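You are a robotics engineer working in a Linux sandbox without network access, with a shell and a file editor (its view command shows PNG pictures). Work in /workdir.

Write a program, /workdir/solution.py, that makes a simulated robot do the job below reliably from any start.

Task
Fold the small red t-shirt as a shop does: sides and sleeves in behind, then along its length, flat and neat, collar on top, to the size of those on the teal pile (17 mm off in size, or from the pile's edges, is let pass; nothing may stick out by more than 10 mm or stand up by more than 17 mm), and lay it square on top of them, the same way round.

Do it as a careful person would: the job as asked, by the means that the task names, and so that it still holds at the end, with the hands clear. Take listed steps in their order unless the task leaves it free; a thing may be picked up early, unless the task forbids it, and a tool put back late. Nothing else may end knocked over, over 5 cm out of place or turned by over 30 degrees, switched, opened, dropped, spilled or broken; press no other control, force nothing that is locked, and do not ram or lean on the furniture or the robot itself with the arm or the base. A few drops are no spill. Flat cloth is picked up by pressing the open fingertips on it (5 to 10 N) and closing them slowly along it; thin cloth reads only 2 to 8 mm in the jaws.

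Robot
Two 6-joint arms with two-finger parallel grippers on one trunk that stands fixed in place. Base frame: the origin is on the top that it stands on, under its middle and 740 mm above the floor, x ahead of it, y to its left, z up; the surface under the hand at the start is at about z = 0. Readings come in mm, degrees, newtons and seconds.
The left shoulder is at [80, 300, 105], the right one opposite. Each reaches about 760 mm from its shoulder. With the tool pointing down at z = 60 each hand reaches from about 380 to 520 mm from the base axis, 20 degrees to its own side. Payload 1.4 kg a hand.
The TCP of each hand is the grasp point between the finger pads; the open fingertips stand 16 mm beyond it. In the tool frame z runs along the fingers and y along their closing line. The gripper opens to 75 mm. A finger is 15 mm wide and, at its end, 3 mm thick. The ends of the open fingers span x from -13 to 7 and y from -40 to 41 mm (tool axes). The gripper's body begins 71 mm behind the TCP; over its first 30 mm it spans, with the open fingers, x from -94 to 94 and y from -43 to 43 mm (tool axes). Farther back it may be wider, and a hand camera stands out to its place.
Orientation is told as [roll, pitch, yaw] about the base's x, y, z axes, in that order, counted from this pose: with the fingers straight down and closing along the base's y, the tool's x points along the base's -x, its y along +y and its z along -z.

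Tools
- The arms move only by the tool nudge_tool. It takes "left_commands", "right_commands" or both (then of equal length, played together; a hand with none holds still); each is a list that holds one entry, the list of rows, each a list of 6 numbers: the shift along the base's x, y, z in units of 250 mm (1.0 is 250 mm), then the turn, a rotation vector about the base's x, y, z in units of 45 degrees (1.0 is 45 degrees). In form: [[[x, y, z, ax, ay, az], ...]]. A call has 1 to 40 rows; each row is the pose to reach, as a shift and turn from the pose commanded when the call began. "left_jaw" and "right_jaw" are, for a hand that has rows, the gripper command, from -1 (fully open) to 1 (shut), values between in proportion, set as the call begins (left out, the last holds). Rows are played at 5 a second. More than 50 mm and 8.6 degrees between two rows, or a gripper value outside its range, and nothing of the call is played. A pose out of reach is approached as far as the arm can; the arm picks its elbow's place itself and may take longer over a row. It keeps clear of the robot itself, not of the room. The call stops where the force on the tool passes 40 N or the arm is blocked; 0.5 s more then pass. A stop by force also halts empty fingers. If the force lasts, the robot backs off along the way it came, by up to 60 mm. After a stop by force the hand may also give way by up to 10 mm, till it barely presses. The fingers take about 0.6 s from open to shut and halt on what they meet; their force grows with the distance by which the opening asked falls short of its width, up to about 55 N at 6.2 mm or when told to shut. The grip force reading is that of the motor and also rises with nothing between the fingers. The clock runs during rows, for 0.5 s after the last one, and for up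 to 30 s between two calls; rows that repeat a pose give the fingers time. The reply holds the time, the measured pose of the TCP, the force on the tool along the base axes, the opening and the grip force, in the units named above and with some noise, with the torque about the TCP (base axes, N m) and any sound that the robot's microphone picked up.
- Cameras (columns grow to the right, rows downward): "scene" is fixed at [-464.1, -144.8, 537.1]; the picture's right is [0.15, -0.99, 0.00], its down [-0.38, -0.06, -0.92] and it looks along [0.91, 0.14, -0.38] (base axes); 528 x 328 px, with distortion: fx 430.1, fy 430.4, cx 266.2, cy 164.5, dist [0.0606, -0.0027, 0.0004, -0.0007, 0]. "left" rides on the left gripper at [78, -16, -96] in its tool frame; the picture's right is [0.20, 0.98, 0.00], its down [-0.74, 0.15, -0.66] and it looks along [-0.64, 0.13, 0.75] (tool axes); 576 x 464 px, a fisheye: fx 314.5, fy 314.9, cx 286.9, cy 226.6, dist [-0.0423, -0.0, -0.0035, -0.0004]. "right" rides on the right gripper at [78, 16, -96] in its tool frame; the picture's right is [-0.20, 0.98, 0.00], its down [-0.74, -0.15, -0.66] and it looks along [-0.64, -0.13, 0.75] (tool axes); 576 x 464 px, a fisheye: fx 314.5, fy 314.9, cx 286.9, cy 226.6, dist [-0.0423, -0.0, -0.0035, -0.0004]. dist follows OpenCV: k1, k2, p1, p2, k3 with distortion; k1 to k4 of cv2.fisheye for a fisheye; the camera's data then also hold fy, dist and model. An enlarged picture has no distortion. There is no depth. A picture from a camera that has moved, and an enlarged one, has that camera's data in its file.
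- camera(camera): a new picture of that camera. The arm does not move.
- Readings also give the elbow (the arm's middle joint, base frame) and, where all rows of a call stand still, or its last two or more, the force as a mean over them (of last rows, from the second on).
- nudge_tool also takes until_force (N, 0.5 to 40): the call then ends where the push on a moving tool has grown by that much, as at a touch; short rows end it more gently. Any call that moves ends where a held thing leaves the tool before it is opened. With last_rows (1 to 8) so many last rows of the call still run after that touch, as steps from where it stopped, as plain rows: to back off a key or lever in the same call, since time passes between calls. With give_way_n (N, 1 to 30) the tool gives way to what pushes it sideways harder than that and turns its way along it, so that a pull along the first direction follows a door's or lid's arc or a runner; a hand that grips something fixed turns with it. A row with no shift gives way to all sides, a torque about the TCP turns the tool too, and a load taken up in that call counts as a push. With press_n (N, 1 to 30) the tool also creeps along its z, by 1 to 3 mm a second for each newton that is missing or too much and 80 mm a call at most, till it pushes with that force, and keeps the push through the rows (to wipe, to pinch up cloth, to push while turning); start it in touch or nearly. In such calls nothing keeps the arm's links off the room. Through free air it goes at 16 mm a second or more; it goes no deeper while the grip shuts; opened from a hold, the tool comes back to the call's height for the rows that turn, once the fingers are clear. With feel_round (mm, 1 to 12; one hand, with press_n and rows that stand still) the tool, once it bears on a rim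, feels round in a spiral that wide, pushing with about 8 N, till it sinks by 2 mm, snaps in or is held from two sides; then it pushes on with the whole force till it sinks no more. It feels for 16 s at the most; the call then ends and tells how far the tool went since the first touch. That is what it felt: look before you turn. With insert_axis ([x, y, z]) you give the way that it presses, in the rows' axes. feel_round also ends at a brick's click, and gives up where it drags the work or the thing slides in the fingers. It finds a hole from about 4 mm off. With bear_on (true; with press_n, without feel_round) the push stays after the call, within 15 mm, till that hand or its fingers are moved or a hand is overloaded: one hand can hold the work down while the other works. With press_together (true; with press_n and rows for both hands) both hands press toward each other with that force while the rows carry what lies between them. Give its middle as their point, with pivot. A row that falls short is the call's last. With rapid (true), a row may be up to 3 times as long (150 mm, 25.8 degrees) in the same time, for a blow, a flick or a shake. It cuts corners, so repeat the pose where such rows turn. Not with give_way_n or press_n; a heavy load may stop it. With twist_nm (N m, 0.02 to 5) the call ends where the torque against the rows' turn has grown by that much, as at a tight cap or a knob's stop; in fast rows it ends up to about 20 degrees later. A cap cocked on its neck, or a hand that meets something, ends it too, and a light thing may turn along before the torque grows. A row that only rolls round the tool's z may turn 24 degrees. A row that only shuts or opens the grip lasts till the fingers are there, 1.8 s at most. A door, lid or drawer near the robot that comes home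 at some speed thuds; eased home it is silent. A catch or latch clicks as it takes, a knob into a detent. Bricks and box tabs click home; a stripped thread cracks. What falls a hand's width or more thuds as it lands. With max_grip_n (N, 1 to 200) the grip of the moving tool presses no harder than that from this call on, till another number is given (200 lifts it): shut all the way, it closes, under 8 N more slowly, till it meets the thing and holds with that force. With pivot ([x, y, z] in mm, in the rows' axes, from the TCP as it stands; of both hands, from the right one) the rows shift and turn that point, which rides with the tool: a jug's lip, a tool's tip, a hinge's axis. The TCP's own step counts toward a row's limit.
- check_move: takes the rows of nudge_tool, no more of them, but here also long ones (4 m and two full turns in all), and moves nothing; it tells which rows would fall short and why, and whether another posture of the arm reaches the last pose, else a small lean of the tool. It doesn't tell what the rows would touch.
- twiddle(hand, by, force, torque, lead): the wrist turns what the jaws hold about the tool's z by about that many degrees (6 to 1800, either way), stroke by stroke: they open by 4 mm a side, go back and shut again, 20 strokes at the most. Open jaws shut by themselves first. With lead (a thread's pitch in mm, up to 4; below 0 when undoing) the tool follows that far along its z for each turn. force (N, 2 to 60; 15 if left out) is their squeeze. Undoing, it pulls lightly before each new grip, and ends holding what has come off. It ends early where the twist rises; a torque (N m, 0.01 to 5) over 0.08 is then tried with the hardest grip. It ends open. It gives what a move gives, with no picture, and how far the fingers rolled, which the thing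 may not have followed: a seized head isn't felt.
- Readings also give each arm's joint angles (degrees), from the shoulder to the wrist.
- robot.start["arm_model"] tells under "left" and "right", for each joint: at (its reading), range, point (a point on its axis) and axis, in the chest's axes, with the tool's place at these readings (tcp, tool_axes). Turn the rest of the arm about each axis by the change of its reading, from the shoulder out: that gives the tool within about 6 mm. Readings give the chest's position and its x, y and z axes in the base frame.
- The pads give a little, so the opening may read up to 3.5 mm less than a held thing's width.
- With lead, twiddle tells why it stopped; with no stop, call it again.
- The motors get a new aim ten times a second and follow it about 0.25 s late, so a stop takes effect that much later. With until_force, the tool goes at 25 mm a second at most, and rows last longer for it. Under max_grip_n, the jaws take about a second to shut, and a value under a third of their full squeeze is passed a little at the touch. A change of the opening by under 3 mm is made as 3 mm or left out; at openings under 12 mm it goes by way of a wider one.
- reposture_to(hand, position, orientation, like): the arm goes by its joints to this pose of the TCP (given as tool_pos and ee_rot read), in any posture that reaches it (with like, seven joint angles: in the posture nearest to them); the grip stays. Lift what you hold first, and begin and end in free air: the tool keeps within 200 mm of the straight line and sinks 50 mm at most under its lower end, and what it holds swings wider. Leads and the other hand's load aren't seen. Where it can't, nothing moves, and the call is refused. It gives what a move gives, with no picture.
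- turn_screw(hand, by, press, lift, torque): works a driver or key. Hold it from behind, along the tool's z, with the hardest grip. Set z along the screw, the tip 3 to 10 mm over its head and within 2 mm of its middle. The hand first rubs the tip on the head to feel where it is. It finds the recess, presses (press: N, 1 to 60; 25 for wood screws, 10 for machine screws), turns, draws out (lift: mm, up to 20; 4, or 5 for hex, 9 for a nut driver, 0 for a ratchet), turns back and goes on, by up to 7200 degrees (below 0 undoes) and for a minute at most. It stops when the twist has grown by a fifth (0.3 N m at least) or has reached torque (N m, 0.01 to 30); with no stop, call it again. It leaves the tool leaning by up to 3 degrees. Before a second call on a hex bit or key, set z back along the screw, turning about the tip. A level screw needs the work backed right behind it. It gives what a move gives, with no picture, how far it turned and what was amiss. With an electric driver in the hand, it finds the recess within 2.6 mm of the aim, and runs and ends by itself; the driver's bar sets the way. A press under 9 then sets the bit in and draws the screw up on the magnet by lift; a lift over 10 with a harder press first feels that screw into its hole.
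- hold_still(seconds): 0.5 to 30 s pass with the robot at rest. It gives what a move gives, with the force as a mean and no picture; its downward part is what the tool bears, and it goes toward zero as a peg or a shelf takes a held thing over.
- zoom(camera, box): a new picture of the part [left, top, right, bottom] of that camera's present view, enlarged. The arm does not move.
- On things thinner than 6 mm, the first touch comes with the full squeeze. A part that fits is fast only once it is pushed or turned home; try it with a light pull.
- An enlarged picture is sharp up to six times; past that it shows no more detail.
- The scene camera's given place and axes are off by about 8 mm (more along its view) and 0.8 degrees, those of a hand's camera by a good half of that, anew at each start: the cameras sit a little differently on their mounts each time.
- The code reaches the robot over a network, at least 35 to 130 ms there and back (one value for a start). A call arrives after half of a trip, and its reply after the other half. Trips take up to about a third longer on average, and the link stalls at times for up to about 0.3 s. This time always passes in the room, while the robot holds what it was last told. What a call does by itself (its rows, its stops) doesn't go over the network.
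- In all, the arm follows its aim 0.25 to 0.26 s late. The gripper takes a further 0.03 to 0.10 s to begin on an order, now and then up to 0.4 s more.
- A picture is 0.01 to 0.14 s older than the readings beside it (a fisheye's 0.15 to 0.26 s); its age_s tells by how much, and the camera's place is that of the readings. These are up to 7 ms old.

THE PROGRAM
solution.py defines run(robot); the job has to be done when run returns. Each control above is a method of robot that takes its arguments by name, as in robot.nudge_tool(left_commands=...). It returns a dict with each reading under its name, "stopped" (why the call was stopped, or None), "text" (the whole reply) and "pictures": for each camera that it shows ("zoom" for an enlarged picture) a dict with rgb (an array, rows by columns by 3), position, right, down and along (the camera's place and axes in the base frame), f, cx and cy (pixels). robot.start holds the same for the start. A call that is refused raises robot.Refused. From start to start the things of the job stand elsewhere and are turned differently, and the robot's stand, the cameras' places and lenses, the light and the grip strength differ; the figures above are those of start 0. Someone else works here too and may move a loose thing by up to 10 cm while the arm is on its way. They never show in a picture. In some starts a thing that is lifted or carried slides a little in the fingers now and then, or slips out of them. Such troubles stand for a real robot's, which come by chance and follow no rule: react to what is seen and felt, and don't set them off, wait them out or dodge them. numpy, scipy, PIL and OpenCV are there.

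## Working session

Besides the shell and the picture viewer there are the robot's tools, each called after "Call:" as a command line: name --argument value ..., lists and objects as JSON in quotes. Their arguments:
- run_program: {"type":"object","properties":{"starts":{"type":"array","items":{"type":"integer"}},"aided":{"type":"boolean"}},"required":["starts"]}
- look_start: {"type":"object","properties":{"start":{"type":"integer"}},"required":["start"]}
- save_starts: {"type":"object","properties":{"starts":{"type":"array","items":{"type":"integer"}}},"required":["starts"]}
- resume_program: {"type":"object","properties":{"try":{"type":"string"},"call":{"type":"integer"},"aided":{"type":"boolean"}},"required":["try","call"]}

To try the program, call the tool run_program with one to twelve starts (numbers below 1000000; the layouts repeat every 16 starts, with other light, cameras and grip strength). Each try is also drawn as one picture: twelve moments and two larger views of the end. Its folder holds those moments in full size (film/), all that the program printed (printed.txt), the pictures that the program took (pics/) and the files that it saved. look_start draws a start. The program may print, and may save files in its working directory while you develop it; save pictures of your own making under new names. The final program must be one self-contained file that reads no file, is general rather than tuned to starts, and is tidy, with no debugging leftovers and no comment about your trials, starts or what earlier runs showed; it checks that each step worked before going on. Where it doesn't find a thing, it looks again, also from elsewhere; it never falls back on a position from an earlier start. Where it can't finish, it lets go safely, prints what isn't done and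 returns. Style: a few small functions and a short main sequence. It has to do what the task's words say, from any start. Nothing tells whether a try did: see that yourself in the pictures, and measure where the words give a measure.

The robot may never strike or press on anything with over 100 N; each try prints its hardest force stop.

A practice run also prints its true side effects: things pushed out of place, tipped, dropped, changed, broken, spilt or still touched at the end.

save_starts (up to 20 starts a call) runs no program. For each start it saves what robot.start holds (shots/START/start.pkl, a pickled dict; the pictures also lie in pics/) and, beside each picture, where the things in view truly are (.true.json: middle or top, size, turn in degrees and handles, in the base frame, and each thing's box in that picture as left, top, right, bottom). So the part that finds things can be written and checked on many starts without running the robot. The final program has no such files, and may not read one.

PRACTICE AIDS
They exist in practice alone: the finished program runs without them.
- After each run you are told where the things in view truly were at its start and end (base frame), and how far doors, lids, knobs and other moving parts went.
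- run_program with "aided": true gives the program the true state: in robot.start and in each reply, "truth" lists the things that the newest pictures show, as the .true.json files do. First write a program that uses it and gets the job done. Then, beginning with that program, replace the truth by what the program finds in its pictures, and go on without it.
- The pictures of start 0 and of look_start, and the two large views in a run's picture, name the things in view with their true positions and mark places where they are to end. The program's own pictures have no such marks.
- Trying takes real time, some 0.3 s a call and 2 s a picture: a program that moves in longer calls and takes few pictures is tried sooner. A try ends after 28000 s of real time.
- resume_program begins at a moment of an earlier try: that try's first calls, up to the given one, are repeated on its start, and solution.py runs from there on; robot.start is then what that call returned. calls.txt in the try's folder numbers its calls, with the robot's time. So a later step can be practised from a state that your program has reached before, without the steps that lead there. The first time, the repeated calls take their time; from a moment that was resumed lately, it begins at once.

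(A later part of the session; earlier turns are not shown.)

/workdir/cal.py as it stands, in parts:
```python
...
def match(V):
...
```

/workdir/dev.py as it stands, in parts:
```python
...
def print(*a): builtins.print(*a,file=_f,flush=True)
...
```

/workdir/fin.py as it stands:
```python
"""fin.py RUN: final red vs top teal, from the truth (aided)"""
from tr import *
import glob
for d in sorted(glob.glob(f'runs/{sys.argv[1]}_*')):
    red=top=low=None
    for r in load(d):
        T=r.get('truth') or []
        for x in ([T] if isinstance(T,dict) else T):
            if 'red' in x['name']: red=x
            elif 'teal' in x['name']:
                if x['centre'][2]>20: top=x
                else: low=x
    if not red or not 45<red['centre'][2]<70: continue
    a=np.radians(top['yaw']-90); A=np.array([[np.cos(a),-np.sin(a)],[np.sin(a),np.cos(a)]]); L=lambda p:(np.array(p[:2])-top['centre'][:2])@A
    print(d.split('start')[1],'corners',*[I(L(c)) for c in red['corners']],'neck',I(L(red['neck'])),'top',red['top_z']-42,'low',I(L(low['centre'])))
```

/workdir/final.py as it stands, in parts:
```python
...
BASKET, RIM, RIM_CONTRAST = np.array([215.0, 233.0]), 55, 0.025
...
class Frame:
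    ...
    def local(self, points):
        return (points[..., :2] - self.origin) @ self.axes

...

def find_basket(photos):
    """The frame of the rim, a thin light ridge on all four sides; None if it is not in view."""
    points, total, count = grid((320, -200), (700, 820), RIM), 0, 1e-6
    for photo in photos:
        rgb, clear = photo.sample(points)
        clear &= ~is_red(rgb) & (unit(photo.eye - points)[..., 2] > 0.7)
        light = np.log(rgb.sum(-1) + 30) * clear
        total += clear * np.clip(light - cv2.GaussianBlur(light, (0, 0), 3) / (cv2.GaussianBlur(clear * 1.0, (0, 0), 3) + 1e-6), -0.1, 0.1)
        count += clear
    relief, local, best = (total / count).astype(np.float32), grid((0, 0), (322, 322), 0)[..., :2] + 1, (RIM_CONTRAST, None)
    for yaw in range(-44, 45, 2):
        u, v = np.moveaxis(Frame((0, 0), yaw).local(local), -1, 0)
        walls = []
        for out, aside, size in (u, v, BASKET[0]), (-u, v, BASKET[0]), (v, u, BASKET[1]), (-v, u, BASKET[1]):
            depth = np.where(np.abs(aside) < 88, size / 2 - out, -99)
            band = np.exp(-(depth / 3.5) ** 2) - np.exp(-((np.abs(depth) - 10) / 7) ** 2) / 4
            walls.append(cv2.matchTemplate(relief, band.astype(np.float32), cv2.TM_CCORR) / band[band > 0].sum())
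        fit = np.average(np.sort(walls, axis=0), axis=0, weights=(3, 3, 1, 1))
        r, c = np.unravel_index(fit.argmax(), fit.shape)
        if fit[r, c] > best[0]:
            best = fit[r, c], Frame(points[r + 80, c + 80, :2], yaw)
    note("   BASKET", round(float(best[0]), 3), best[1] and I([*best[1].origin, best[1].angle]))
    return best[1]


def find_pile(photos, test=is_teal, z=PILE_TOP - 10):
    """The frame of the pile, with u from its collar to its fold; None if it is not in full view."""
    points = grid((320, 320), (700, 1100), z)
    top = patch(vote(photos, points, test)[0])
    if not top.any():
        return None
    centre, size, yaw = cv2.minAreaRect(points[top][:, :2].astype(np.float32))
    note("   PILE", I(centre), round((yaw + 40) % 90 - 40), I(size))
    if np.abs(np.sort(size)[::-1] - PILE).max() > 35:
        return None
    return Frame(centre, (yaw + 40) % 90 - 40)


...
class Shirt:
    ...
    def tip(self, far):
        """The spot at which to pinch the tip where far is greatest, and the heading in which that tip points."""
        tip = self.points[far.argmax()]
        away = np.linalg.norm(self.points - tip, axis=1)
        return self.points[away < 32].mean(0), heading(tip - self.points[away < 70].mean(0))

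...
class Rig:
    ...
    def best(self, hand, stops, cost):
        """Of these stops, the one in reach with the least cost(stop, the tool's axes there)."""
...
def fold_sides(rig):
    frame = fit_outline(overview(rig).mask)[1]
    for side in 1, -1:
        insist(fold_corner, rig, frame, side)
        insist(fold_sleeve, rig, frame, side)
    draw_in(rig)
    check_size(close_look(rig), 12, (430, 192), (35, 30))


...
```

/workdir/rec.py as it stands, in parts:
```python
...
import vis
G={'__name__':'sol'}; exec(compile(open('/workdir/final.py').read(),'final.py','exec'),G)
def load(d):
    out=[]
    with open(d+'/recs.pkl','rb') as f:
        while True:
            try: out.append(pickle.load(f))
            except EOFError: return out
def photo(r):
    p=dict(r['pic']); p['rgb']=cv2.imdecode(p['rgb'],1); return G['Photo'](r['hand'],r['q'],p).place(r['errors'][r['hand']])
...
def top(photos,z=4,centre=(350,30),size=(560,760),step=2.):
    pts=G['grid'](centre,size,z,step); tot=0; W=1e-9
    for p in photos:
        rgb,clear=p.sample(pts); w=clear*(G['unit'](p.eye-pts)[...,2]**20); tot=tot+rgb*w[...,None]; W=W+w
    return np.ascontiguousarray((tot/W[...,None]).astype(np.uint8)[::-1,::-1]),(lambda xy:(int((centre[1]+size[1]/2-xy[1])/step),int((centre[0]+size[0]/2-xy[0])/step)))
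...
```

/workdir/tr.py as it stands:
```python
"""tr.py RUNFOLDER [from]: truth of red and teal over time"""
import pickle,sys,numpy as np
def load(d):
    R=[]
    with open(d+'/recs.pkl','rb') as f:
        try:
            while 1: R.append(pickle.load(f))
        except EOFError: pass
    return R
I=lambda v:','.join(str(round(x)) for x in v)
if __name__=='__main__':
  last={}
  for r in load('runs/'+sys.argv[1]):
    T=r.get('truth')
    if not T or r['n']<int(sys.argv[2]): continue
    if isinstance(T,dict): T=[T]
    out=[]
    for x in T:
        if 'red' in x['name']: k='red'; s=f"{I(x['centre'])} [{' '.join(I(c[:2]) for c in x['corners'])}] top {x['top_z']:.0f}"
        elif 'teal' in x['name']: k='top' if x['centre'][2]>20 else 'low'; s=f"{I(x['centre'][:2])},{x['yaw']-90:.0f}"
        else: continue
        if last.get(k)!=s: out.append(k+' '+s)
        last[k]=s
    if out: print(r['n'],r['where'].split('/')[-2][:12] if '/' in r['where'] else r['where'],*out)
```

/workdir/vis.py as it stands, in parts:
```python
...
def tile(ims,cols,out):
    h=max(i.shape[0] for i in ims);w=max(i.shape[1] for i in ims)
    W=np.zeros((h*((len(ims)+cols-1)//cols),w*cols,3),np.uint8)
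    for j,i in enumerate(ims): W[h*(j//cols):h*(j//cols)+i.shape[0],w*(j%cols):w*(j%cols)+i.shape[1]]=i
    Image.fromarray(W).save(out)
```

```bash
cd /workdir && ls runs/038_start56 runs/038_start56/film; ls runs/038_start56/pics | head -8; ls runs/038_start56/pics | wc -l; sed -n '1,3p;60,66p' runs/038_start56/calls.txt | cut -c1-260; cat runs/038_start56/pics/$(ls runs/038_start56/pics | grep 'left.json' | sed -n 3p) | cut -c1-600; tail -32 runs/038_start56/log.txt | grep -v truth | cut -c1-200; cat src/f_things.py
```

```text
runs/038_start56:
calls.txt
film
film.png
log.txt
pics
printed.txt
recs.pkl
solution.py

runs/038_start56/film:
00_0s.png
01_20s.png
02_34s.png
03_51s.png
04_66s.png
05_92s.png
06_107s.png
07_128s.png
08_143s.png
09_171s.png
10_181s.png
11_215s.png
000_left.json
000_left.png
000_right.json
000_right.png
000_scene.json
000_scene.png
002_left.json
002_left.png
110
1 2.0 s nudge_tool
2 2.1 s camera
3 2.2 s camera
60 82.3 s camera
61 84.1 s nudge_tool
62 84.2 s camera
63 91.5 s nudge_tool
64 92.5 s nudge_tool
65 93.8 s nudge_tool
66 95.2 s nudge_tool
{"position": [334.9, 130.1, 444.5], "right": [-0.9551, -0.0852, -0.2838], "down": [-0.0974, 0.9948, 0.0287], "along": [0.2799, 0.055, -0.9584], "f": 314.5, "cx": 286.9, "cy": 226.6, "fy": 314.9, "dist": [-0.0423, -0.0, -0.0035, -0.0004], "model": "fisheye", "age_s": 0.249}
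#101 t=172 real 13/1037 spread/insist/better_hold/lay_by_tips/lay_out/move n=1 | l 558,182,426 67,-15,-100 F-5,2,-7 w4.3 g52 | r 558,-184,425 -62,-7,96 F-2,0,-2 w6.4 g7 
#102 t=173 real 13/1050 spread/insist/better_hold/lay_by_tips/lay_out/move n=1 | l 564,202,415 65,-12,-98 F5,-3,6 w4.3 g52 | r 564,-203,414 -61,-5,94 F5,3,5 w6.4 g7 
#103 t=174 real 11/1061 spread/insist/better_hold/lay_by_tips/lay_out/move n=1 | l 560,215,421 67,-11,-98 F5,-5,6 w4.3 g52 | r 560,-215,422 -61,-4,95 F5,4,6 w6.4 g6 
#104 t=174 real 12/1073 spread/insist/better_hold/lay_by_tips/lay_out/move n=1 | l 563,226,419 66,-9,-98 F4,-6,6 w4.3 g52 | r 561,-224,420 -61,-3,95 F1,5,1 w6.4 g6 
   TAUT 430 450
#105 t=181 real 110/1185 spread/insist/better_hold/lay_by_tips/lay_out/move n=28 | l 151,166,86 1,-9,-89 F2,-2,2 w4.2 g52 | r 151,-166,79 1,-3,91 F3,2,2 w3.6 g52 
#107 t=182 real 15/1203 spread/insist/better_hold/lay_by_tips/lay_out/let_go/let_go n=1 | l 150,166,85 0,-9,-89 F1,-1,1 w40.2 g0 | r 150,-166,79 1,-3,90 F0,0,0 w39.8 g0 
#108 t=184 real 9/1212 spread/insist/better_hold/lay_by_tips/lay_out/let_go/let_go n=6 | l 229,172,168 -2,-17,-89 F-4,0,-3 w40.2 g0 | r 228,-170,169 3,-12,91 F-1,0,-2 w39.8 g0 
#109 t=190 real 7/1219 spread/move_basket/search/look_at/withdraw n=25 | l 352,347,407 -47,28,97 F-1,0,2 w40.2 g0 
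#110 t=198 real 9/1229 spread/move_basket/search/look_at n=36 | r 140,-597,427 48,28,-165 F1,1,-2 w74.8 g0 
#112 t=200 real 2/1234 spread/move_basket/search/look_at n=5 | r 255,-539,429 48,28,-141 F0,-1,1 w74.8 g0 
#114 t=201 real 2/1239 spread/move_basket/search/look_at n=6 | r 341,-431,425 47,29,-115 F1,-1,1 w74.8 g0 
   BASKET 0.025 None
#116 t=206 real 5/1249 spread/move_basket/search/look_at n=12 | r -24,-590,428 48,28,164 F0,0,-1 w74.8 g0 
#118 t=208 real 2/1253 spread/move_basket/search/look_at n=5 | r 74,-609,427 47,28,-178 F-2,-1,1 w74.8 g0 
#120 t=210 real 2/1258 spread/move_basket/search/look_at n=6 | r 204,-572,427 47,28,-153 F1,0,-1 w74.8 g0 
#122 t=211 real 2/1263 spread/move_basket/search/look_at n=5 | r 305,-490,428 48,28,-128 F0,-1,2 w74.8 g0 
#124 t=213 real 2/1267 spread/move_basket/search/look_at n=5 | r 360,-374,426 48,28,-104 F0,-2,2 w74.8 g0 
#126 t=215 real 2/1271 spread/move_basket/search/look_at n=5 | r 359,-242,429 48,28,-80 F-1,-1,0 w74.8 g0 
   BASKET 0.025 None
EXC Failed('find_basket sees nothing') ['run:1352', 'run:1290', 'spread:1024', 'move_basket:752', 'search:614']


# ---------------------------------------------------------------- moving basket and pile

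UNLOADING, PARKING = Frame((232, -268), 0), Frame((232, -326), 0)
BEND = 5    # a pushed pile turns by a degree in so many mm


def slide_basket(rig, basket, goal):
    """Take the basket by its right wall and slide it to the goal frame."""
    grip, end = (frame(0, 4 - BASKET[1] / 2) for frame in (basket, goal))
    rig.go({"right": [(*grip, z, basket.angle) for z in (190, 140)]}, jaws=52)
    rig.carry({"right": [(*grip, RIM - 12, basket.angle)]}, step=30)
    rig.stay(["right"], jaws=0)
    if rig.holds("right"):
        for _ in range(2):
            rig.carry({"right": [(*end, RIM - 12, goal.angle)]}, step=25)
    rig.stay(["right"], jaws=44)
    rig.carry({"right": [(*rig.place("right")[:2], 190, *rig.aim["right"])]})


def move_basket(rig, near, goal):
    """Bring the basket to the goal frame. Returns where it stood."""
    home = basket = rig.search("right", near, find_basket)
    for tries in range(5):
        if basket.near(goal, 13 + 5 * tries, 6 + 3 * tries):
            return home
        if not basket.near(goal, 45, 20):
            home = basket
        try:
            slide_basket(rig, basket, goal)
        except Failed:
            let_go(rig, ["right"])
        basket = rig.search("right", goal.origin, find_basket)
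    raise Failed("the basket would not move")


def push_pile(rig, pile, side, goal):
    """Push the pile toward its heading plus side, along an arc, as near to the goal frame as one push gets it.

    The open fingertips go just above the table, to meet the lowest shirt, with their steep camera side ahead where the wrist allows.
    """
    hand = HANDS[bool(side > 0 and pile.origin[1] < 100)]
    way, start = goal.origin - pile.origin, pile.angle + side
    twist = np.clip(wrap(goal.angle - pile.angle), -np.linalg.norm(way) / BEND, np.linalg.norm(way) / BEND)
    length = way @ along(start + twist / 2)
    course = [Frame(pile.origin + done * length * along(start + done * twist / 2), start + done * twist)
              for done in np.linspace(0, 1, int(length // 18) + 2)]
    spots = [now(-PILE[side // 90 % 2] / 2 - 5, -225 * twist / np.linalg.norm(way)) for now in course]
    outs = np.array([heading(at(spot, 0) - base(hand)) for spot in spots])
    rolls, tilts = wrap(np.array([now.angle for now in course]) + 180 - outs), (0, 7, -7, 14, -14)
    if hand == "right":
        rolls = np.clip(rolls % 360 - 360, -115, 0)
    elif np.abs(rolls[:3]).max() > 119:
        rolls, tilts = wrap(rolls + 180), (22, 15, 8, 0)
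    count = np.cumprod(np.abs(rolls) < 122).sum()

    def stop(spot, yaw, now):
        z = TOUCH + np.interp(np.linalg.norm(spot - base(hand)[:2]), (240, 320, 400), (10, 6, 4))
        return rig.best(hand, [np.r_[spot, z, yaw, -tilt * along(now.angle)] for tilt in tilts], lambda _, R: max(abs(R[2, 1]), 0.07))

    stops = list(map(stop, spots[:count], outs + rolls, course))
    behind = [stop(spots[0] - back * along(start), stops[0][3], course[0]) for back in (46, 32, 16)]
    note("   PUSH", side, I([*pile.origin, pile.angle]), "to", I([*course[count - 1].origin, wrap(course[count - 1].angle - side)]), "roll", I([rolls[0], rolls[count - 1]]), "tilts", I([-s[4:] @ along(p.angle) for s, p in zip(stops, course)][::4]))
    rig.withdraw([other(hand)])
    rig.go({hand: [raised(hand, behind[0], 190), raised(hand, behind[0], 100)]}, jaws=OPEN)
    rig.carry({hand: [raised(hand, behind[0], behind[0][2] + 6)]}, step=25)
    with suppress(Failed):
        limit = behind[0][2] + 18
        for leg in [behind[1:]] + [stops[k:k + 3] for k in range(0, count, 3)]:
            if rig.place(hand)[2] > limit:
                note("   PUSH rides up")
                break
            rig.go({hand: leg})
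            limit = leg[-1][2] + 7
    here = rig.place(hand)
    back = np.r_[here[:2] - 45 * along(course[count - 1].angle), max(here[2] + 8, TOUCH + 14), rig.aim[hand]]
    with suppress(Failed):
        rig.carry({hand: [back]}, step=25)
    rig.carry({hand: [raised(hand, back, 100), raised(hand, back, 190)]})
    return here[:2] + 100 * along(course[count - 1].angle)


def next_push(pile, goal, distance):
    """The side and the aim of the next push. Long ways along y take an S-bend, in a lane that is clear of the left arm's base."""
    x, y = pile.origin
    lane = x + (y - 380) * np.tan(np.radians(pile.angle))
    if y > 400 and goal.origin[1] < 200 and lane + 0.6 * max(y - 520, 0) < 325:
        return 0, Frame(pile(max(385 - max(x, lane), 40), 0), 10)
    if y > goal.origin[1] + 220:
        goal = Frame(goal(0, 110), goal.angle)
    if goal.origin[1] > y + 70 and goal.angle < 6 and goal.origin[0] < 320:
        goal = Frame(goal(345 - goal.origin[0], 0), max(goal.angle, -3))
    way, (ahead, left) = goal.origin - pile.origin, pile.local(goal.origin)
    if y < 100 and (way[1] > 40 or abs(ahead) > max(distance, 1.5 * abs(left))):
        return 90, Frame((x - 20, 145), 17)
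    if abs(ahead) > max(distance, 1.5 * abs(left)):
        return 180 * int(ahead < 0), goal
    side, length = int(90 * np.sign(left)), np.linalg.norm(way)
    if length < 150:
        return side, goal
    middle = np.clip(2 * wrap(heading(way) - side) - (pile.angle + goal.angle) / 2, -20, 32)
    middle = goal.angle + np.clip(middle - goal.angle, -length / 2 / BEND, length / 2 / BEND)
    return side, Frame(pile.origin + length / 2 * along(side + (pile.angle + middle) / 2), middle)


def move_pile(rig, find, pile, goal, distance, angle, aim=None):
    """Push the pile, toward aim if that is given, till it is this near to the goal frame. Returns where it is."""
    for _ in range(10):
        side, stage = next_push(pile, aim or goal, 0.6 * distance)
        if pile.near(goal, distance, angle) or (stage.origin - pile.origin) @ along(pile.angle + side) < 8:
            break
        pile = rig.search("left", push_pile(rig, pile, side, stage), find)
    if not pile.near(goal, distance + 13, angle + 4):
        raise Failed("the pile would not move")
    return pile


def clear_pile(rig):
    """Push the pile to the left if it is in the way of the spread shirt. Returns where it stood and where it is."""
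    pile = rig.search("left", (290, 500), find_pile)
    if pile.origin[1] > 420:
        return pile, pile
    return pile, rig.search("left", push_pile(rig, pile, 90, Frame(pile(0, 465 - pile.origin[1]), 0)), find_pile)


def return_pile(rig, home):
    """Square the pile up from its far end and push it back to where it stood, turned a little the way that suits the wrist."""
    pile = rig.search("left", (440, 0), find_stack)
    if pile.origin[1] < 100:
        pile = rig.search("left", push_pile(rig, pile, *next_push(pile, home, 0)), find_stack)
        pile = rig.search("left", push_pile(rig, pile, 180, Frame(pile(-45, 0), pile.angle)), find_stack)
    move_pile(rig, find_stack, pile, home, 25, 21, Frame(home.origin, home.angle + np.clip(20 - home.angle, -12, 14)))
```

```bash
cd /workdir && grep -h BASKET runs/038_*/log.txt runs/037_*/log.txt | awk '{printf "%.2f\n",$2}' | sort | uniq -c | head -5; grep BASKET runs/038_start56/log.txt; python3 - <<'EOF'
from rec import *
R=load('runs/038_start56'); ims=[]
g=[r for r in R if 'pic' in r and 'move_basket' in r['where']]
for grp in (g[-12:-9],g[-9:-6],g[-6:]):
    im,px=top([photo(r) for r in grp],55,(230,-320),(420,440),1.); ims.append(im)
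ims.append(cv2.resize(cv2.imdecode(g[-7]['pic']['rgb'],1),ims[0].shape[1::-1]))
vis.tile(ims,4,'v/a.png')
EOF
```

```text
     42 0.03
     81 0.04
    104 0.05
     54 0.06
     41 0.07
   BASKET 0.052 334,-164,38
   BASKET 0.034 232,-264,0
   BASKET 0.039 232,-264,0
   BASKET 0.025 232,-262,0
   BASKET 0.031 232,-326,0
   BASKET 0.025 None
   BASKET 0.025 None
```

View /workdir/v/a.png

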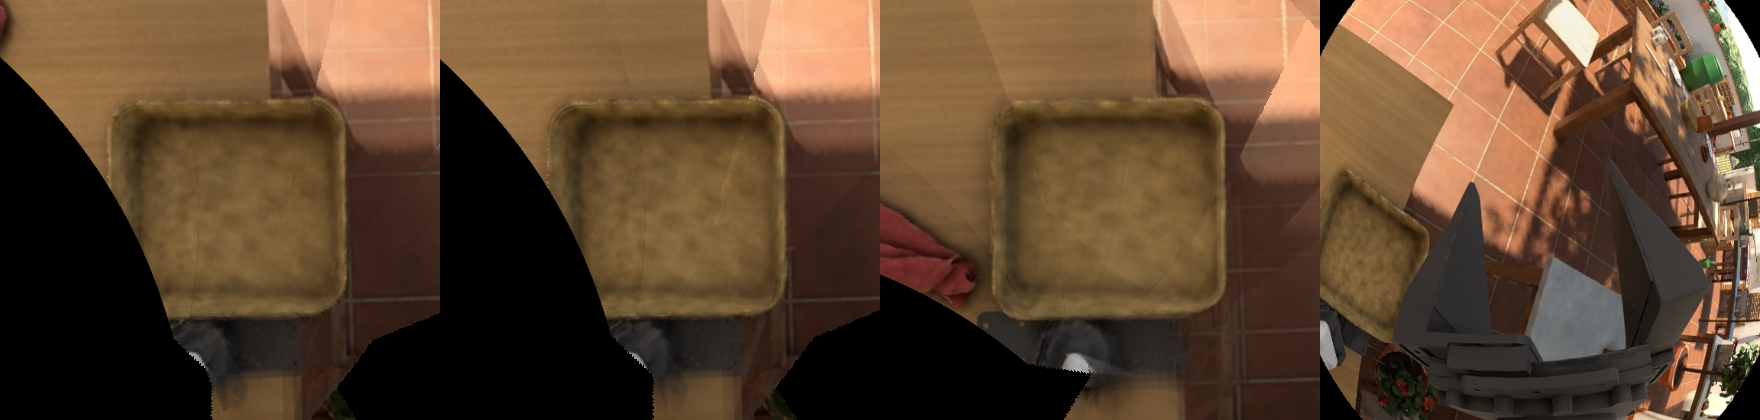

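```bash
cd /workdir && cat > bk.py <<'EOF'
from rec import *
src=open('final.py').read(); i=src.index('def find_basket'); j=src.index('def find_pile')
code=src[i:j].replace('(RIM_CONTRAST, None)','(0, None); F=[]').replace('        r, c = np.unr','        F.append(fit)\n        r, c = np.unr').replace('    return best[1]','    M=np.max(F,0); r,c=np.unravel_index(M.argmax(),M.shape); rr,cc=np.indices(M.shape); return best[0],best[1],M[np.hypot(rr-r,cc-c)>12].max(),M[np.hypot(rr-r,cc-c)>50].max()')
G['note']=lambda *a:0; G['I']=lambda a:0; exec(code,G)
for d in sorted(glob.glob('runs/038_*'))[int(sys.argv[1])::2]:
    R=load(d); g=[r for r in R if 'pic' in r and ('move_basket' in r['where'])]; out=[]
    grs=[g[:3],g[6:9],g[-3:]] if not d.endswith('t56') else [g[:3],g[-12:-9],g[-9:-6],g[-6:]]
    for grp in grs:
        b,f,s,s2=G['find_basket']([photo(r) for r in grp]); out.append(f"{b:.3f}/{s:.3f}/{s2:.3f} {f.origin.round().astype(int)}")
    print(d[-3:],*out)
EOF
(python3 bk.py 0 & python3 bk.py 1; wait)
```

```text
125 0.068/0.044/0.018 [ 368 -224] 0.035/0.022/0.015 [ 228 -278] 0.038/0.028/0.023 [ 232 -326]
127 0.059/0.035/0.023 [ 384 -188] 0.037/0.030/0.027 [ 234 -268] 0.038/0.026/0.016 [ 226 -326]
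129 0.064/0.037/0.017 [ 260 -268] 0.066/0.062/0.018 [ 232 -260] 0.076/0.049/0.021 [ 232 -328]
131 0.068/0.036/0.022 [ 304 -206] 0.035/0.027/0.014 [ 234 -270] 0.045/0.025/0.019 [ 224 -326]
t57 0.098/0.052/0.023 [ 388 -164] 0.049/0.038/0.014 [ 230 -268] 0.047/0.029/0.016 [ 232 -328]
t59 0.077/0.035/0.028 [ 380 -134] 0.048/0.033/0.015 [ 228 -274] 0.054/0.031/0.016 [ 228 -332]
124 0.067/0.041/0.032 [356 -96] 0.046/0.033/0.032 [ 228 -270] 0.056/0.032/0.015 [ 228 -330]
126 0.047/0.028/0.020 [ 294 -126] 0.043/0.037/0.016 [ 230 -296] 0.054/0.025/0.016 [ 234 -334]
128 0.067/0.037/0.022 [ 286 -150] 0.046/0.034/0.017 [ 230 -272] 0.050/0.026/0.021 [ 226 -332]
130 0.060/0.046/0.029 [ 318 -116] 0.038/0.027/0.023 [ 228 -270] 0.047/0.028/0.020 [ 230 -330]
t56 0.052/0.030/0.030 [ 334 -164] 0.031/0.025/0.019 [ 232 -326] 0.024/0.020/0.020 [ 232 -326] 0.024/0.018/0.016 [ 232 -330]
t58 0.071/0.047/0.031 [ 348 -134] 0.044/0.028/0.016 [ 230 -272] 0.054/0.034/0.019 [ 230 -330]
```

```bash
cd /workdir && cat > hm.py <<'EOF'
from rec import *
import re
G['note']=lambda *a:None; G['I']=lambda v:''
al,hd,F=G['along'],G['heading'],G['Frame']; rows=[]
for d in sorted(glob.glob('runs/037_*')+glob.glob('runs/038_*'))[int(sys.argv[1])::2]:
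    s=int(d.split('start')[1]); L=open(d+'/log.txt').read().split('\n'); R=None; n=0; k=0
    for l in L:
        if l.startswith('#'): n=int(l.split()[0][1:])
        m=re.match(r'   FIT (.*?) ([0-9.]+) (\S+) (True|False) (\d+)',l)
        if not m: continue
        k+=1
        if m[1]!='by tips': continue
        R=R or load(d); g=[r for r in R if 'pic' in r and n<r['n']<=n+2]; sh=G['Shirt']([photo(r) for r in g]); P=sh.points
        t=next(x for r in g for x in r['truth'] or [] if 'red' in x['name']); c=np.array(t['own_corners'])
        true=c[:2,0].min()>330 and c[2:,0].max()<290
        left,right=(P[(P@al(45*q)).argmax()] for q in (1,-1)); fr=F((left+right)/2,hd(left-right)+90); u,v=fr.local(P).T; half=np.linalg.norm(left-right)/2
        filled=4*((u>0)&(u<70)&(abs(v)<half)).sum()/(140*half+1)
        ok=100<half<180 and u.min()>-20 and filled>0.8 and abs(fr.angle)>140 and fr.origin[0]>340
        if ok or true: print(f"{s}.{k}",'TRUE' if true else 'false','ok' if ok else 'NO',int(half),int(u.min()),round(filled,2),int(fr.angle),int(fr.origin[0]))
rig=G['Rig'](type('R',(),{'start':{}}))
if sys.argv[1]=='0':
  for b in (-35,-55,-70):
    for out in (130,170):
      for r in range(120,200,5):
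        try: G['grip_at'](rig,'left',np.array([60,300])+r*al(b),out+90); print('reach',b,out,r); break
        except G['Failed']: pass
EOF
(python3 hm.py 0 > /tmp/h0 & python3 hm.py 1 >/tmp/h1; wait); cat /tmp/h0 /tmp/h1 | sort -k2,3 | paste - - 
```

```text
reach -35 130 120	reach -35 170 120
reach -55 130 120	reach -55 170 120
reach -70 130 120	reach -70 170 120
117.4 TRUE NO 153 -20 1.0 -178 445	112.10 TRUE ok 152 -9 1.0 167 416
112.16 TRUE ok 161 -16 0.99 -173 437	112.5 TRUE ok 158 -15 1.0 -173 439
113.4 TRUE ok 141 -9 1.0 -173 453	114.10 TRUE ok 152 -12 1.0 -176 450
115.9 TRUE ok 159 -5 0.99 -167 434	116.3 TRUE ok 155 -7 0.99 -175 453
117.17 TRUE ok 151 -7 1.0 -176 450	117.5 TRUE ok 152 -11 0.98 -180 452
118.5 TRUE ok 161 -9 1.0 -170 417	118.6 TRUE ok 156 -8 1.0 -170 421
119.3 TRUE ok 155 -3 0.99 171 478	119.9 TRUE ok 154 -3 1.0 170 430
120.10 TRUE ok 158 -17 0.99 -166 424	120.3 TRUE ok 160 -5 1.0 177 451
121.12 TRUE ok 159 -15 0.98 178 428	121.13 TRUE ok 156 -14 0.99 177 434
121.22 TRUE ok 157 -5 1.0 177 456	121.23 TRUE ok 157 -3 1.0 175 462
122.10 TRUE ok 161 -9 0.99 169 430	122.4 TRUE ok 154 -16 1.0 -177 470
123.4 TRUE ok 159 -15 0.98 -170 441	124.3 TRUE ok 124 -11 0.99 -158 382
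125.3 TRUE ok 158 -9 0.99 -163 414	125.6 TRUE ok 159 -4 1.0 176 455
126.3 TRUE ok 121 -12 1.0 -168 407	127.3 TRUE ok 142 -6 1.0 -164 401
129.3 TRUE ok 153 -14 1.0 -166 401	130.3 TRUE ok 121 -14 1.0 -171 406
131.3 TRUE ok 149 -6 0.99 -170 423	57.3 TRUE ok 144 -5 1.0 -174 429
57.6 TRUE ok 156 -3 1.0 177 452	58.7 TRUE ok 155 -8 1.0 -164 399
59.7 TRUE ok 160 -3 0.99 -174 456	112.15 false ok 118 -14 0.99 -154 401
112.3 false ok 114 -19 0.99 -169 394	112.9 false ok 117 -13 0.99 161 437
114.9 false ok 111 -9 0.99 -176 421	115.8 false ok 114 -13 1.0 -161 424
117.10 false ok 100 -16 1.0 145 346	117.13 false ok 179 -19 0.94 169 345
117.3 false ok 110 -17 0.99 -155 436	120.2 false ok 116 -16 0.98 -144 368
120.8 false ok 139 -7 1.0 158 382	121.18 false ok 116 -12 1.0 165 439
122.15 false ok 114 -18 0.98 -151 375	122.3 false ok 113 -16 0.98 -147 462
122.9 false ok 116 -17 0.99 168 429	124.6 false ok 114 -15 0.98 -166 419
125.2 false ok 115 -18 0.98 -158 377	126.4 false ok 176 -8 0.97 -166 366
127.7 false ok 139 -4 0.9 -164 374	128.4 false ok 113 -16 0.99 160 447
128.5 false ok 111 -13 0.97 149 434	128.7 false ok 118 -17 0.99 -147 378
129.6 false ok 114 -11 0.96 145 405	130.6 false ok 115 -15 0.98 165 433
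130.7 false ok 113 -15 0.99 152 438	58.6 false ok 114 -15 1.0 -161 427
```

```bash
cd /workdir && grep -h 'does not reach' runs/03[3-8]_*/log.txt | sort | uniq -c; sed -i 's/        if ok or true: print(\(.*\))$/        spill=4*((u<130)\&(abs(v)>half)).sum()\/130; fill2=4*((u>0)\&(u<130)\&(abs(v)<half)).sum()\/(260*half+1)\n        if ok or true: print(f"{s}.{k}","T" if true else "f",int(half),int(spill),round(fill2,2))/' hm.py && sed -i '/^rig=/,$d' hm.py && (python3 hm.py 0 > /tmp/h0 & python3 hm.py 1 >/tmp/h1; wait); cat /tmp/h0 /tmp/h1 | sort -k2,2 -k4n | paste - - - - - 
```

```text
      1    FAILED the left hand does not reach [122. 193.  26.]
      1    FAILED the left hand does not reach [155. 179.  26.]
112.5 T 158 0 0.99	113.4 T 141 0 0.98	115.9 T 159 0 0.98	118.5 T 161 0 0.99	121.12 T 159 0 0.95
121.13 T 156 0 0.96	123.4 T 159 0 0.96	125.6 T 159 0 0.99	59.7 T 160 0 0.98	112.16 T 161 1 0.97
120.10 T 158 1 0.97	120.3 T 160 1 0.99	126.3 T 121 1 0.98	129.3 T 153 1 0.99	131.3 T 149 1 0.97
119.9 T 154 2 0.99	122.10 T 161 2 0.97	114.10 T 152 3 0.99	116.3 T 155 3 0.99	130.3 T 121 3 0.99
58.7 T 155 3 0.99	125.3 T 158 4 0.98	122.4 T 154 5 0.99	117.17 T 151 6 1.0	117.5 T 152 6 0.97
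118.6 T 156 6 0.99	121.22 T 157 6 0.99	121.23 T 157 6 0.99	117.4 T 153 7 0.99	119.3 T 155 7 0.98
57.3 T 144 8 0.99	57.6 T 156 8 1.0	112.10 T 152 9 1.0	127.3 T 142 10 0.99	124.3 T 124 12 0.97
117.13 f 179 4 0.96	126.4 f 176 10 0.97	127.7 f 139 18 0.94	114.9 f 111 30 0.94	120.8 f 139 34 1.0
128.7 f 118 51 0.94	122.9 f 116 54 0.96	112.3 f 114 55 0.94	115.8 f 114 55 0.98	121.18 f 116 55 0.96
130.6 f 115 57 0.94	122.15 f 114 60 0.94	125.2 f 115 60 0.95	120.2 f 116 61 0.99	117.3 f 110 62 0.94
124.6 f 114 64 0.94	112.15 f 118 66 0.94	112.9 f 117 66 0.95	58.6 f 114 67 0.96	122.3 f 113 69 0.94
128.4 f 113 71 0.96	128.5 f 111 74 0.91	130.7 f 113 75 0.94	129.6 f 114 78 0.9	117.10 f 100 137 1.0
```

```bash
cd /workdir && cat > hm2.py <<'EOF'
from rec import *
import re
G['note']=lambda *a:None; G['I']=lambda v:''
al,hd,F=G['along'],G['heading'],G['Frame']; rows=[]
for d in sorted(glob.glob('runs/037_*')+glob.glob('runs/038_*'))[int(sys.argv[1])::2]:
    s=int(d.split('start')[1]); L=open(d+'/log.txt').read().split('\n'); R=None; n=0; k=0
    for l in L:
        if l.startswith('#'): n=int(l.split()[0][1:])
        m=re.match(r'   FIT (.*?) ([0-9.]+) (\S+) (True|False) (\d+)',l)
        if not m: continue
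        k+=1
        if m[1]!='by tips': continue
        R=R or load(d); g=[r for r in R if 'pic' in r and n<r['n']<=n+2]; sh=G['Shirt']([photo(r) for r in g]); P=sh.points
        t=next(x for r in g for x in r['truth'] or [] if 'red' in x['name']); c=np.array(t['own_corners']+[t['neck']])[:,:2]
        if c[:2,0].min()>330 and c[2:4,0].max()<290: continue
        nm=lambda b:'HhSsN'[np.linalg.norm(c-sh.tip(P@al(b))[0],axis=1).argmin()]
        x,y=P.T; far=y[x>x.max()-70].mean(); mid=(sh.tip(P@al(115))[0][1]+sh.tip(P@al(-115))[0][1])/2
        print(int(far-mid),f"{s}.{k}",nm(115)+nm(-115),nm(20)+nm(0)+nm(-20))
EOF
(python3 hm2.py 0 > /tmp/h0 & python3 hm2.py 1 >/tmp/h1; wait); cat /tmp/h0 /tmp/h1 | sort -n | paste - - - - - - 
```

```text
-94 112.8 hN Hss	-88 126.7 hN sss	-79 127.7 Nh sHH	-72 118.3 Ss HHH	-69 122.19 sS hhh	-66 112.3 sH NSS
-62 131.7 Nh HHH	-59 114.7 SH hhs	-46 114.9 sh NSS	-45 120.9 SH sss	-45 124.6 sh SSS	-44 115.6 SH hhh
-39 131.6 NH hhh	-37 126.4 NH Shh	-34 118.2 SH hhh	-34 59.4 Ss HHH	-33 117.3 sH SSS	-33 58.6 sh SSS
-32 127.6 NH Shh	-31 123.3 SH sss	-29 112.15 SH sss	-29 128.3 HN hSS	-15 115.8 SH hss	-12 122.3 sH SSS
-5 113.3 SH sss	-5 115.2 NH sss	-5 128.7 SH sss	-3 125.2 SH hss	-1 120.8 Ss hhh	0 123.2 SH sss
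1 122.7 hN HSs	2 59.3 NH sss	4 114.8 Sh ssH	5 114.17 HN hhh	5 130.2 NH sss	6 130.4 NH hhh
9 115.3 NH sss	10 128.5 Hs SSS	10 129.2 NH sss	11 122.15 sh SSS	12 116.2 SH sss	12 122.9 HS ssN
12 126.6 hs SHN	15 126.2 SH sss	17 118.4 SH sss	17 121.10 HN hhs	18 114.2 NH sss	18 117.13 HN hhS
19 127.2 SH sss	20 117.2 NH sss	20 120.2 NH sss	20 57.2 NH sss	21 131.2 NH sss	22 121.11 hN HSS
23 119.2 SH sss	26 58.3 Ns hhH	27 58.2 NH sss	28 114.15 HN hhs	30 122.18 sh HSS	30 122.2 NH sss
33 117.9 HN hhh	34 119.8 hs SSN	36 121.21 hs SSN	37 112.2 NH sss	37 117.10 hN HHH	37 117.16 HS sss
37 129.6 hS sss	39 124.2 NH sss	39 124.4 NH sss	40 129.5 hs SHH	42 129.7 hs SNN	44 122.8 HN hhS
45 115.7 Sh sss	45 58.4 Nh ssH	47 114.16 hN HHH	47 130.6 hs SSH	48 117.11 HN hhh	48 128.4 HS sss
53 112.9 hs SSS	57 130.7 hS sss	69 121.18 hs SSH	78 117.8 hN HHs		
```

```bash
cd /workdir && python3 - <<'EOF'
from rec import *
import re
for d in sorted(glob.glob('runs/037_*')+glob.glob('runs/038_*')):
    s=d.split('start')[1]; L=open(d+'/log.txt').read().split('\n'); R=None; k=0; kind='o'; far=False
    for i,l in enumerate(L):
        if l.startswith('   FIT'): k+=1; p=l.split(); far='tips' in l
        if 'HEMKIND' in l: kind=l.split()[1]
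        if 'lay_by_hem/pinch/pinch n=1' in l and far and kind in 'o0':
            R=R or load(d); n=int(l.split()[0][1:]); gr=[r for r in R if 'grips' in r and r['n']<n][-1]['grips']
            pv=next(x for x in L[i-1::-1] if x.startswith('#')); out=[]
            for h,a,b in zip(('left','right'),pv.split('|')[1:],l.split('|')[1:]):
                P=np.array(a.split()[1].split(','),float); Q=np.array(b.split()[1].split(','),float); rot=np.array(a.split()[2].split(','),float)
                if gr[h][0][0]<300: break
                out.append(f"{h[0]} dx {P[0]-gr[h][0][0]:+.0f} {Q[0]-gr[h][0][0]:+.0f} dy {(P[1]-gr[h][0][1])*(1 if h=='left' else -1):+.0f} z {P[2]:.0f} {Q[2]:.0f} Fz {a.split()[3].split(',')[2]} {b.split()[4]}")
            if out: print(s,k+1,kind,' | '.join(out))
EOF
```

```text
112 6 o l dx +1 +0 dy -1 z 16 15 Fz 7 w3.1 | r dx -0 +2 dy -1 z 15 15 Fz 5 w3.4
112 11 o l dx +1 -0 dy -4 z 16 16 Fz 5 w2.4 | r dx -1 +2 dy -0 z 17 16 Fz 7 w1.7
112 17 o l dx -0 -2 dy -1 z 15 15 Fz 7 w2.7 | r dx +1 +3 dy -3 z 16 15 Fz 6 w3.1
113 5 o l dx +1 -4 dy -3 z 18 18 Fz 6 w2.3 | r dx -0 -1 dy -3 z 15 15 Fz 6 w3.1
114 11 o l dx +0 +2 dy -1 z 18 17 Fz 5 w1.9 | r dx +2 +3 dy -4 z 16 15 Fz 5 w2.2
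115 10 o l dx +0 -3 dy -1 z 15 15 Fz 7 w2.4 | r dx -0 +1 dy -2 z 15 15 Fz 5 w2.1
116 4 o l dx +2 +2 dy -1 z 15 15 Fz 6 w2.5 | r dx +2 +1 dy -1 z 15 15 Fz 5 w2.3
117 5 o l dx +1 -0 dy -1 z 16 16 Fz 7 w2.8 | r dx -1 +2 dy +1 z 17 16 Fz 5 w0.0
117 6 o l dx +1 +2 dy -1 z 16 16 Fz 5 w3.1 | r dx +1 +2 dy -2 z 16 15 Fz 6 w2.2
117 18 o l dx -0 -0 dy +0 z 18 16 Fz 7 w3.0 | r dx +1 +2 dy -1 z 16 15 Fz 5 w2.4
118 6 o l dx +0 -1 dy -1 z 15 15 Fz 7 w2.5 | r dx -0 +3 dy -2 z 17 15 Fz 7 w0.0
118 7 o l dx +0 +0 dy -1 z 16 15 Fz 5 w6.6 | r dx +1 +4 dy -1 z 17 15 Fz 7 w2.3
119 4 o l dx +1 -0 dy -2 z 16 14 Fz 7 w1.7 | r dx +0 -2 dy -2 z 15 15 Fz 4 w2.7
119 10 o l dx +0 -1 dy -2 z 15 15 Fz 4 w2.1 | r dx -0 +1 dy -0 z 17 15 Fz 6 w2.7
120 4 o l dx -0 +2 dy -1 z 17 16 Fz 6 w2.1 | r dx +1 +3 dy -1 z 16 15 Fz 6 w2.4
120 11 o l dx -3 +0 dy +2 z 18 17 Fz 5 w2.1 | r dx +1 +2 dy -1 z 15 14 Fz 5 w2.4
121 13 o l dx -0 +3 dy +0 z 17 16 Fz 6 w0.0 | r dx -0 +2 dy -0 z 15 15 Fz 8 w2.1
121 14 o l dx +1 +3 dy -1 z 17 15 Fz 5 w2.3 | r dx +2 +4 dy -2 z 16 15 Fz 7 w2.1
121 23 o l dx +2 +3 dy -1 z 16 15 Fz 6 w2.3 | r dx -3 -1 dy +0 z 17 14 Fz 5 w0.0
121 24 o l dx +2 +3 dy -2 z 16 15 Fz 7 w2.1 | r dx -1 +2 dy +1 z 16 16 Fz 7 w1.9
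122 5 o l dx +2 +1 dy -1 z 14 14 Fz 5 w3.4 | r dx +1 +2 dy -0 z 15 13 Fz 4 w1.8
122 11 o l dx +3 +2 dy -1 z 15 14 Fz 5 w2.8 | r dx -2 +0 dy -0 z 16 15 Fz 6 w2.8
123 5 o l dx -1 -0 dy -0 z 17 16 Fz 7 w2.2 | r dx +1 -0 dy -1 z 14 14 Fz 5 w2.9
129 4 0 l dx -0 +3 dy -1 z 19 17 Fz 7 w2.3 | r dx +0 +4 dy +0 z 17 15 Fz 4 w1.3
57 4 0 l dx -1 +3 dy -2 z 17 16 Fz 7 w1.9 | r dx +1 +3 dy -1 z 17 15 Fz 6 w3.1
```

```bash
cd /workdir; python3 fin.py 037 | cut -c1-250; for s in 113 115 116 118 119 120 123; do echo "== $s $(grep '^#' runs/037_start$s/log.txt | tail -1 | cut -c1-32)"; grep 'PACK' runs/037_start$s/log.txt | cut -c4- | paste -sd';'; done
```

```text
113 corners -85,-79 113,-90 115,94 -86,93 neck -90,10 top 34.0 low -1,6
115 corners -94,90 -103,-69 101,-94 104,86 neck -100,7 top 37.0 low -2,-6
116 corners -90,-88 96,-80 104,96 -104,77 neck -97,13 top 34.0 low -4,7
118 corners -84,83 -76,-99 114,-85 106,89 neck -92,-10 top 35.0 low -3,-3
119 corners -103,-72 107,-78 102,88 -98,94 neck -100,-10 top 37.0 low -3,5
123 corners -101,82 -89,-87 111,-72 107,102 neck -89,10 top 34.0 low -4,-1
== 113 #694 t=1084 real 2/5989 move_bas
PACK size 443,185 0.91;PACK 296,3 432,190 height 9,15,26,36,36;PACK size 233,192 0.87;PACK 175,-2 234,192 height 27,32,44,52,54;PACK 174,-2 236,192 height 26,30,34,38,38;PACK 464,7 224,194 height 16,22,26,30,32;PACK size 228,190 0.93
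== 115 #703 t=1206 real 21/7217 return_
PACK size 434,180 0.95;PACK 292,6 428,204 height 9,18,22,26,27;PACK size 223,191 0.88;PACK 174,0 228,196 height 26,33,44,48,48;PACK 172,0 232,196 height 22,30,38,40,42;PACK 444,23 220,186 height 14,20,28,32,32;PACK size 226,186 0.91
== 116 #625 t=968 real 3/5459 withdraw 
PACK size 436,183 0.91;PACK 295,1 430,186 height 3,9,20,28,30;PACK size 216,190 0.92;PACK 178,-8 216,192 height 20,26,34,40,40;PACK 179,-8 214,192 height 20,24,27,28,32;PACK 438,-18 216,188 height 12,16,21,22,22;PACK size 216,186 0.92
== 118 #678 t=1082 real 4/6955 withdraw
PACK size 450,182 0.9;PACK 295,9 434,194 height 6,10,21,26,28;PACK size 205,192 0.89;PACK 175,-3 206,190 height 21,32,39,44,46;PACK 169,-3 222,190 height 18,26,32,38,42;PACK 470,-8 220,188 height 9,15,20,21,21;PACK size 224,190 0.89
== 119 #760 t=1261 real 3/7199 withdraw
PACK size 435,183 0.91;PACK 293,0 426,184 height 4,9,20,34,38;PACK size 221,190 0.92;PACK 172,-1 224,194 height 18,24,36,40,40;PACK 172,-3 224,194 height 18,22,30,36,36;PACK 427,-1 218,194 height 8,14,22,27,28;PACK size 220,190 0.92
== 120 #588 t=1022 real 12/7210 stack/m
PACK size 431,193 0.91;PACK 291,-9 434,198 height 6,15,26,34,38;PACK size 225,211 0.82;PACK 162,-15 244,218 height 20,32,40,54,57;PACK 163,-15 242,218 height 20,27,32,33,33
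== 123 #638 t=973 real 2/5598 withdraw 
PACK size 437,192 0.89;PACK 296,-3 428,194 height 3,8,15,21,24;PACK size 214,200 0.89;PACK 173,-3 218,198 height 16,26,33,38,44;PACK 172,-4 220,200 height 15,22,28,30,32;PACK 447,1 214,198 height 9,14,16,24,34;PACK 447,0 214,200 height 9,14,16,20,28;PACK size 215,197 0.76
```

View /workdir/v/a.png

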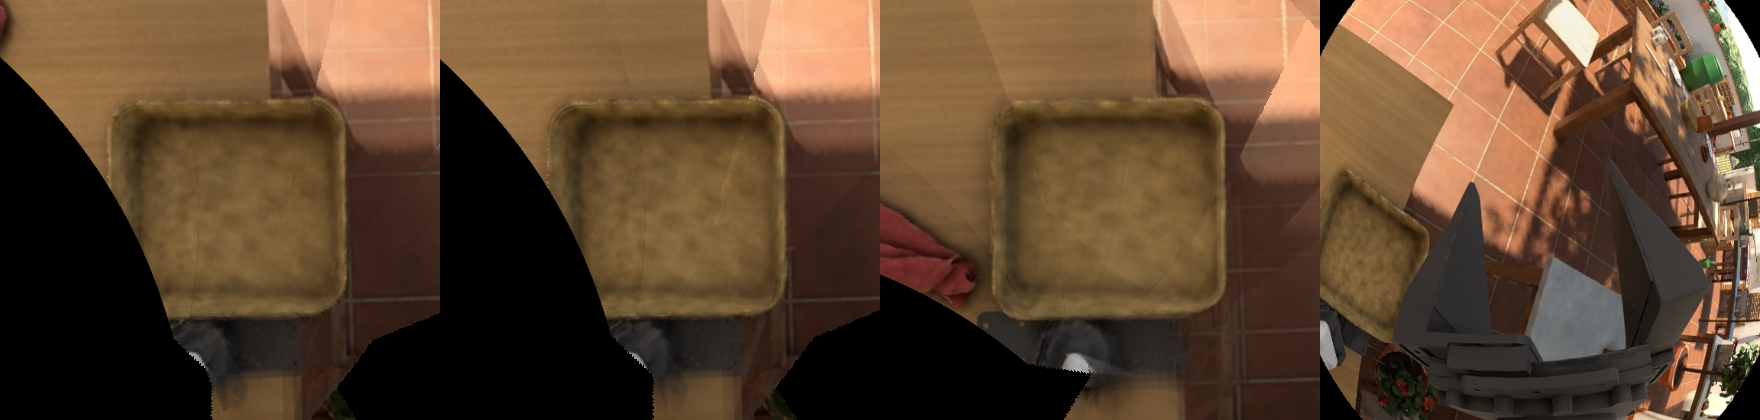

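```bash
cd /workdir && python3 - <<'EOF'
from rec import *
G['note']=lambda *a:None; G['I']=lambda v:''
A=[];B=[];C=[]
for s in (113,115,116,118,119,123):
    R=load(f'runs/037_start{s}'); g=[r for r in R if 'pic' in r and 'stack' in r['where'] and 'close_look' in r['where']][-6:]; ph=[photo(r) for r in g]
    sh=G['Shirt'](ph,58); c=sh.points.mean(0); im,px=top(ph,58,c,(310,310),1.); cv2.putText(im,str(s),(2,14),0,.5,(255,255,255)); A.append(im)
    h=G['heights'](ph,c,(310,310),np.arange(20,100,1.5)); hh=cv2.applyColorMap(np.clip((h-42)*6,0,255).astype(np.uint8)[::-1,::-1],cv2.COLORMAP_JET)[...,::-1]; B.append(cv2.resize(hh,im.shape[1::-1]))
    f=cv2.imread(f'runs/037_start{s}/film.png')[...,::-1]; C.append(f)
print(C[0].shape)
vis.tile(A+B,6,'v/a.png')
H,W=C[0].shape[:2]; vis.tile([cv2.resize(np.ascontiguousarray(c[int(H*.58):]),None,fx=.62,fy=.62,interpolation=cv2.INTER_AREA) for c in C],2,'v/b.png')
EOF
```

```text
(1000, 1280, 3)
```

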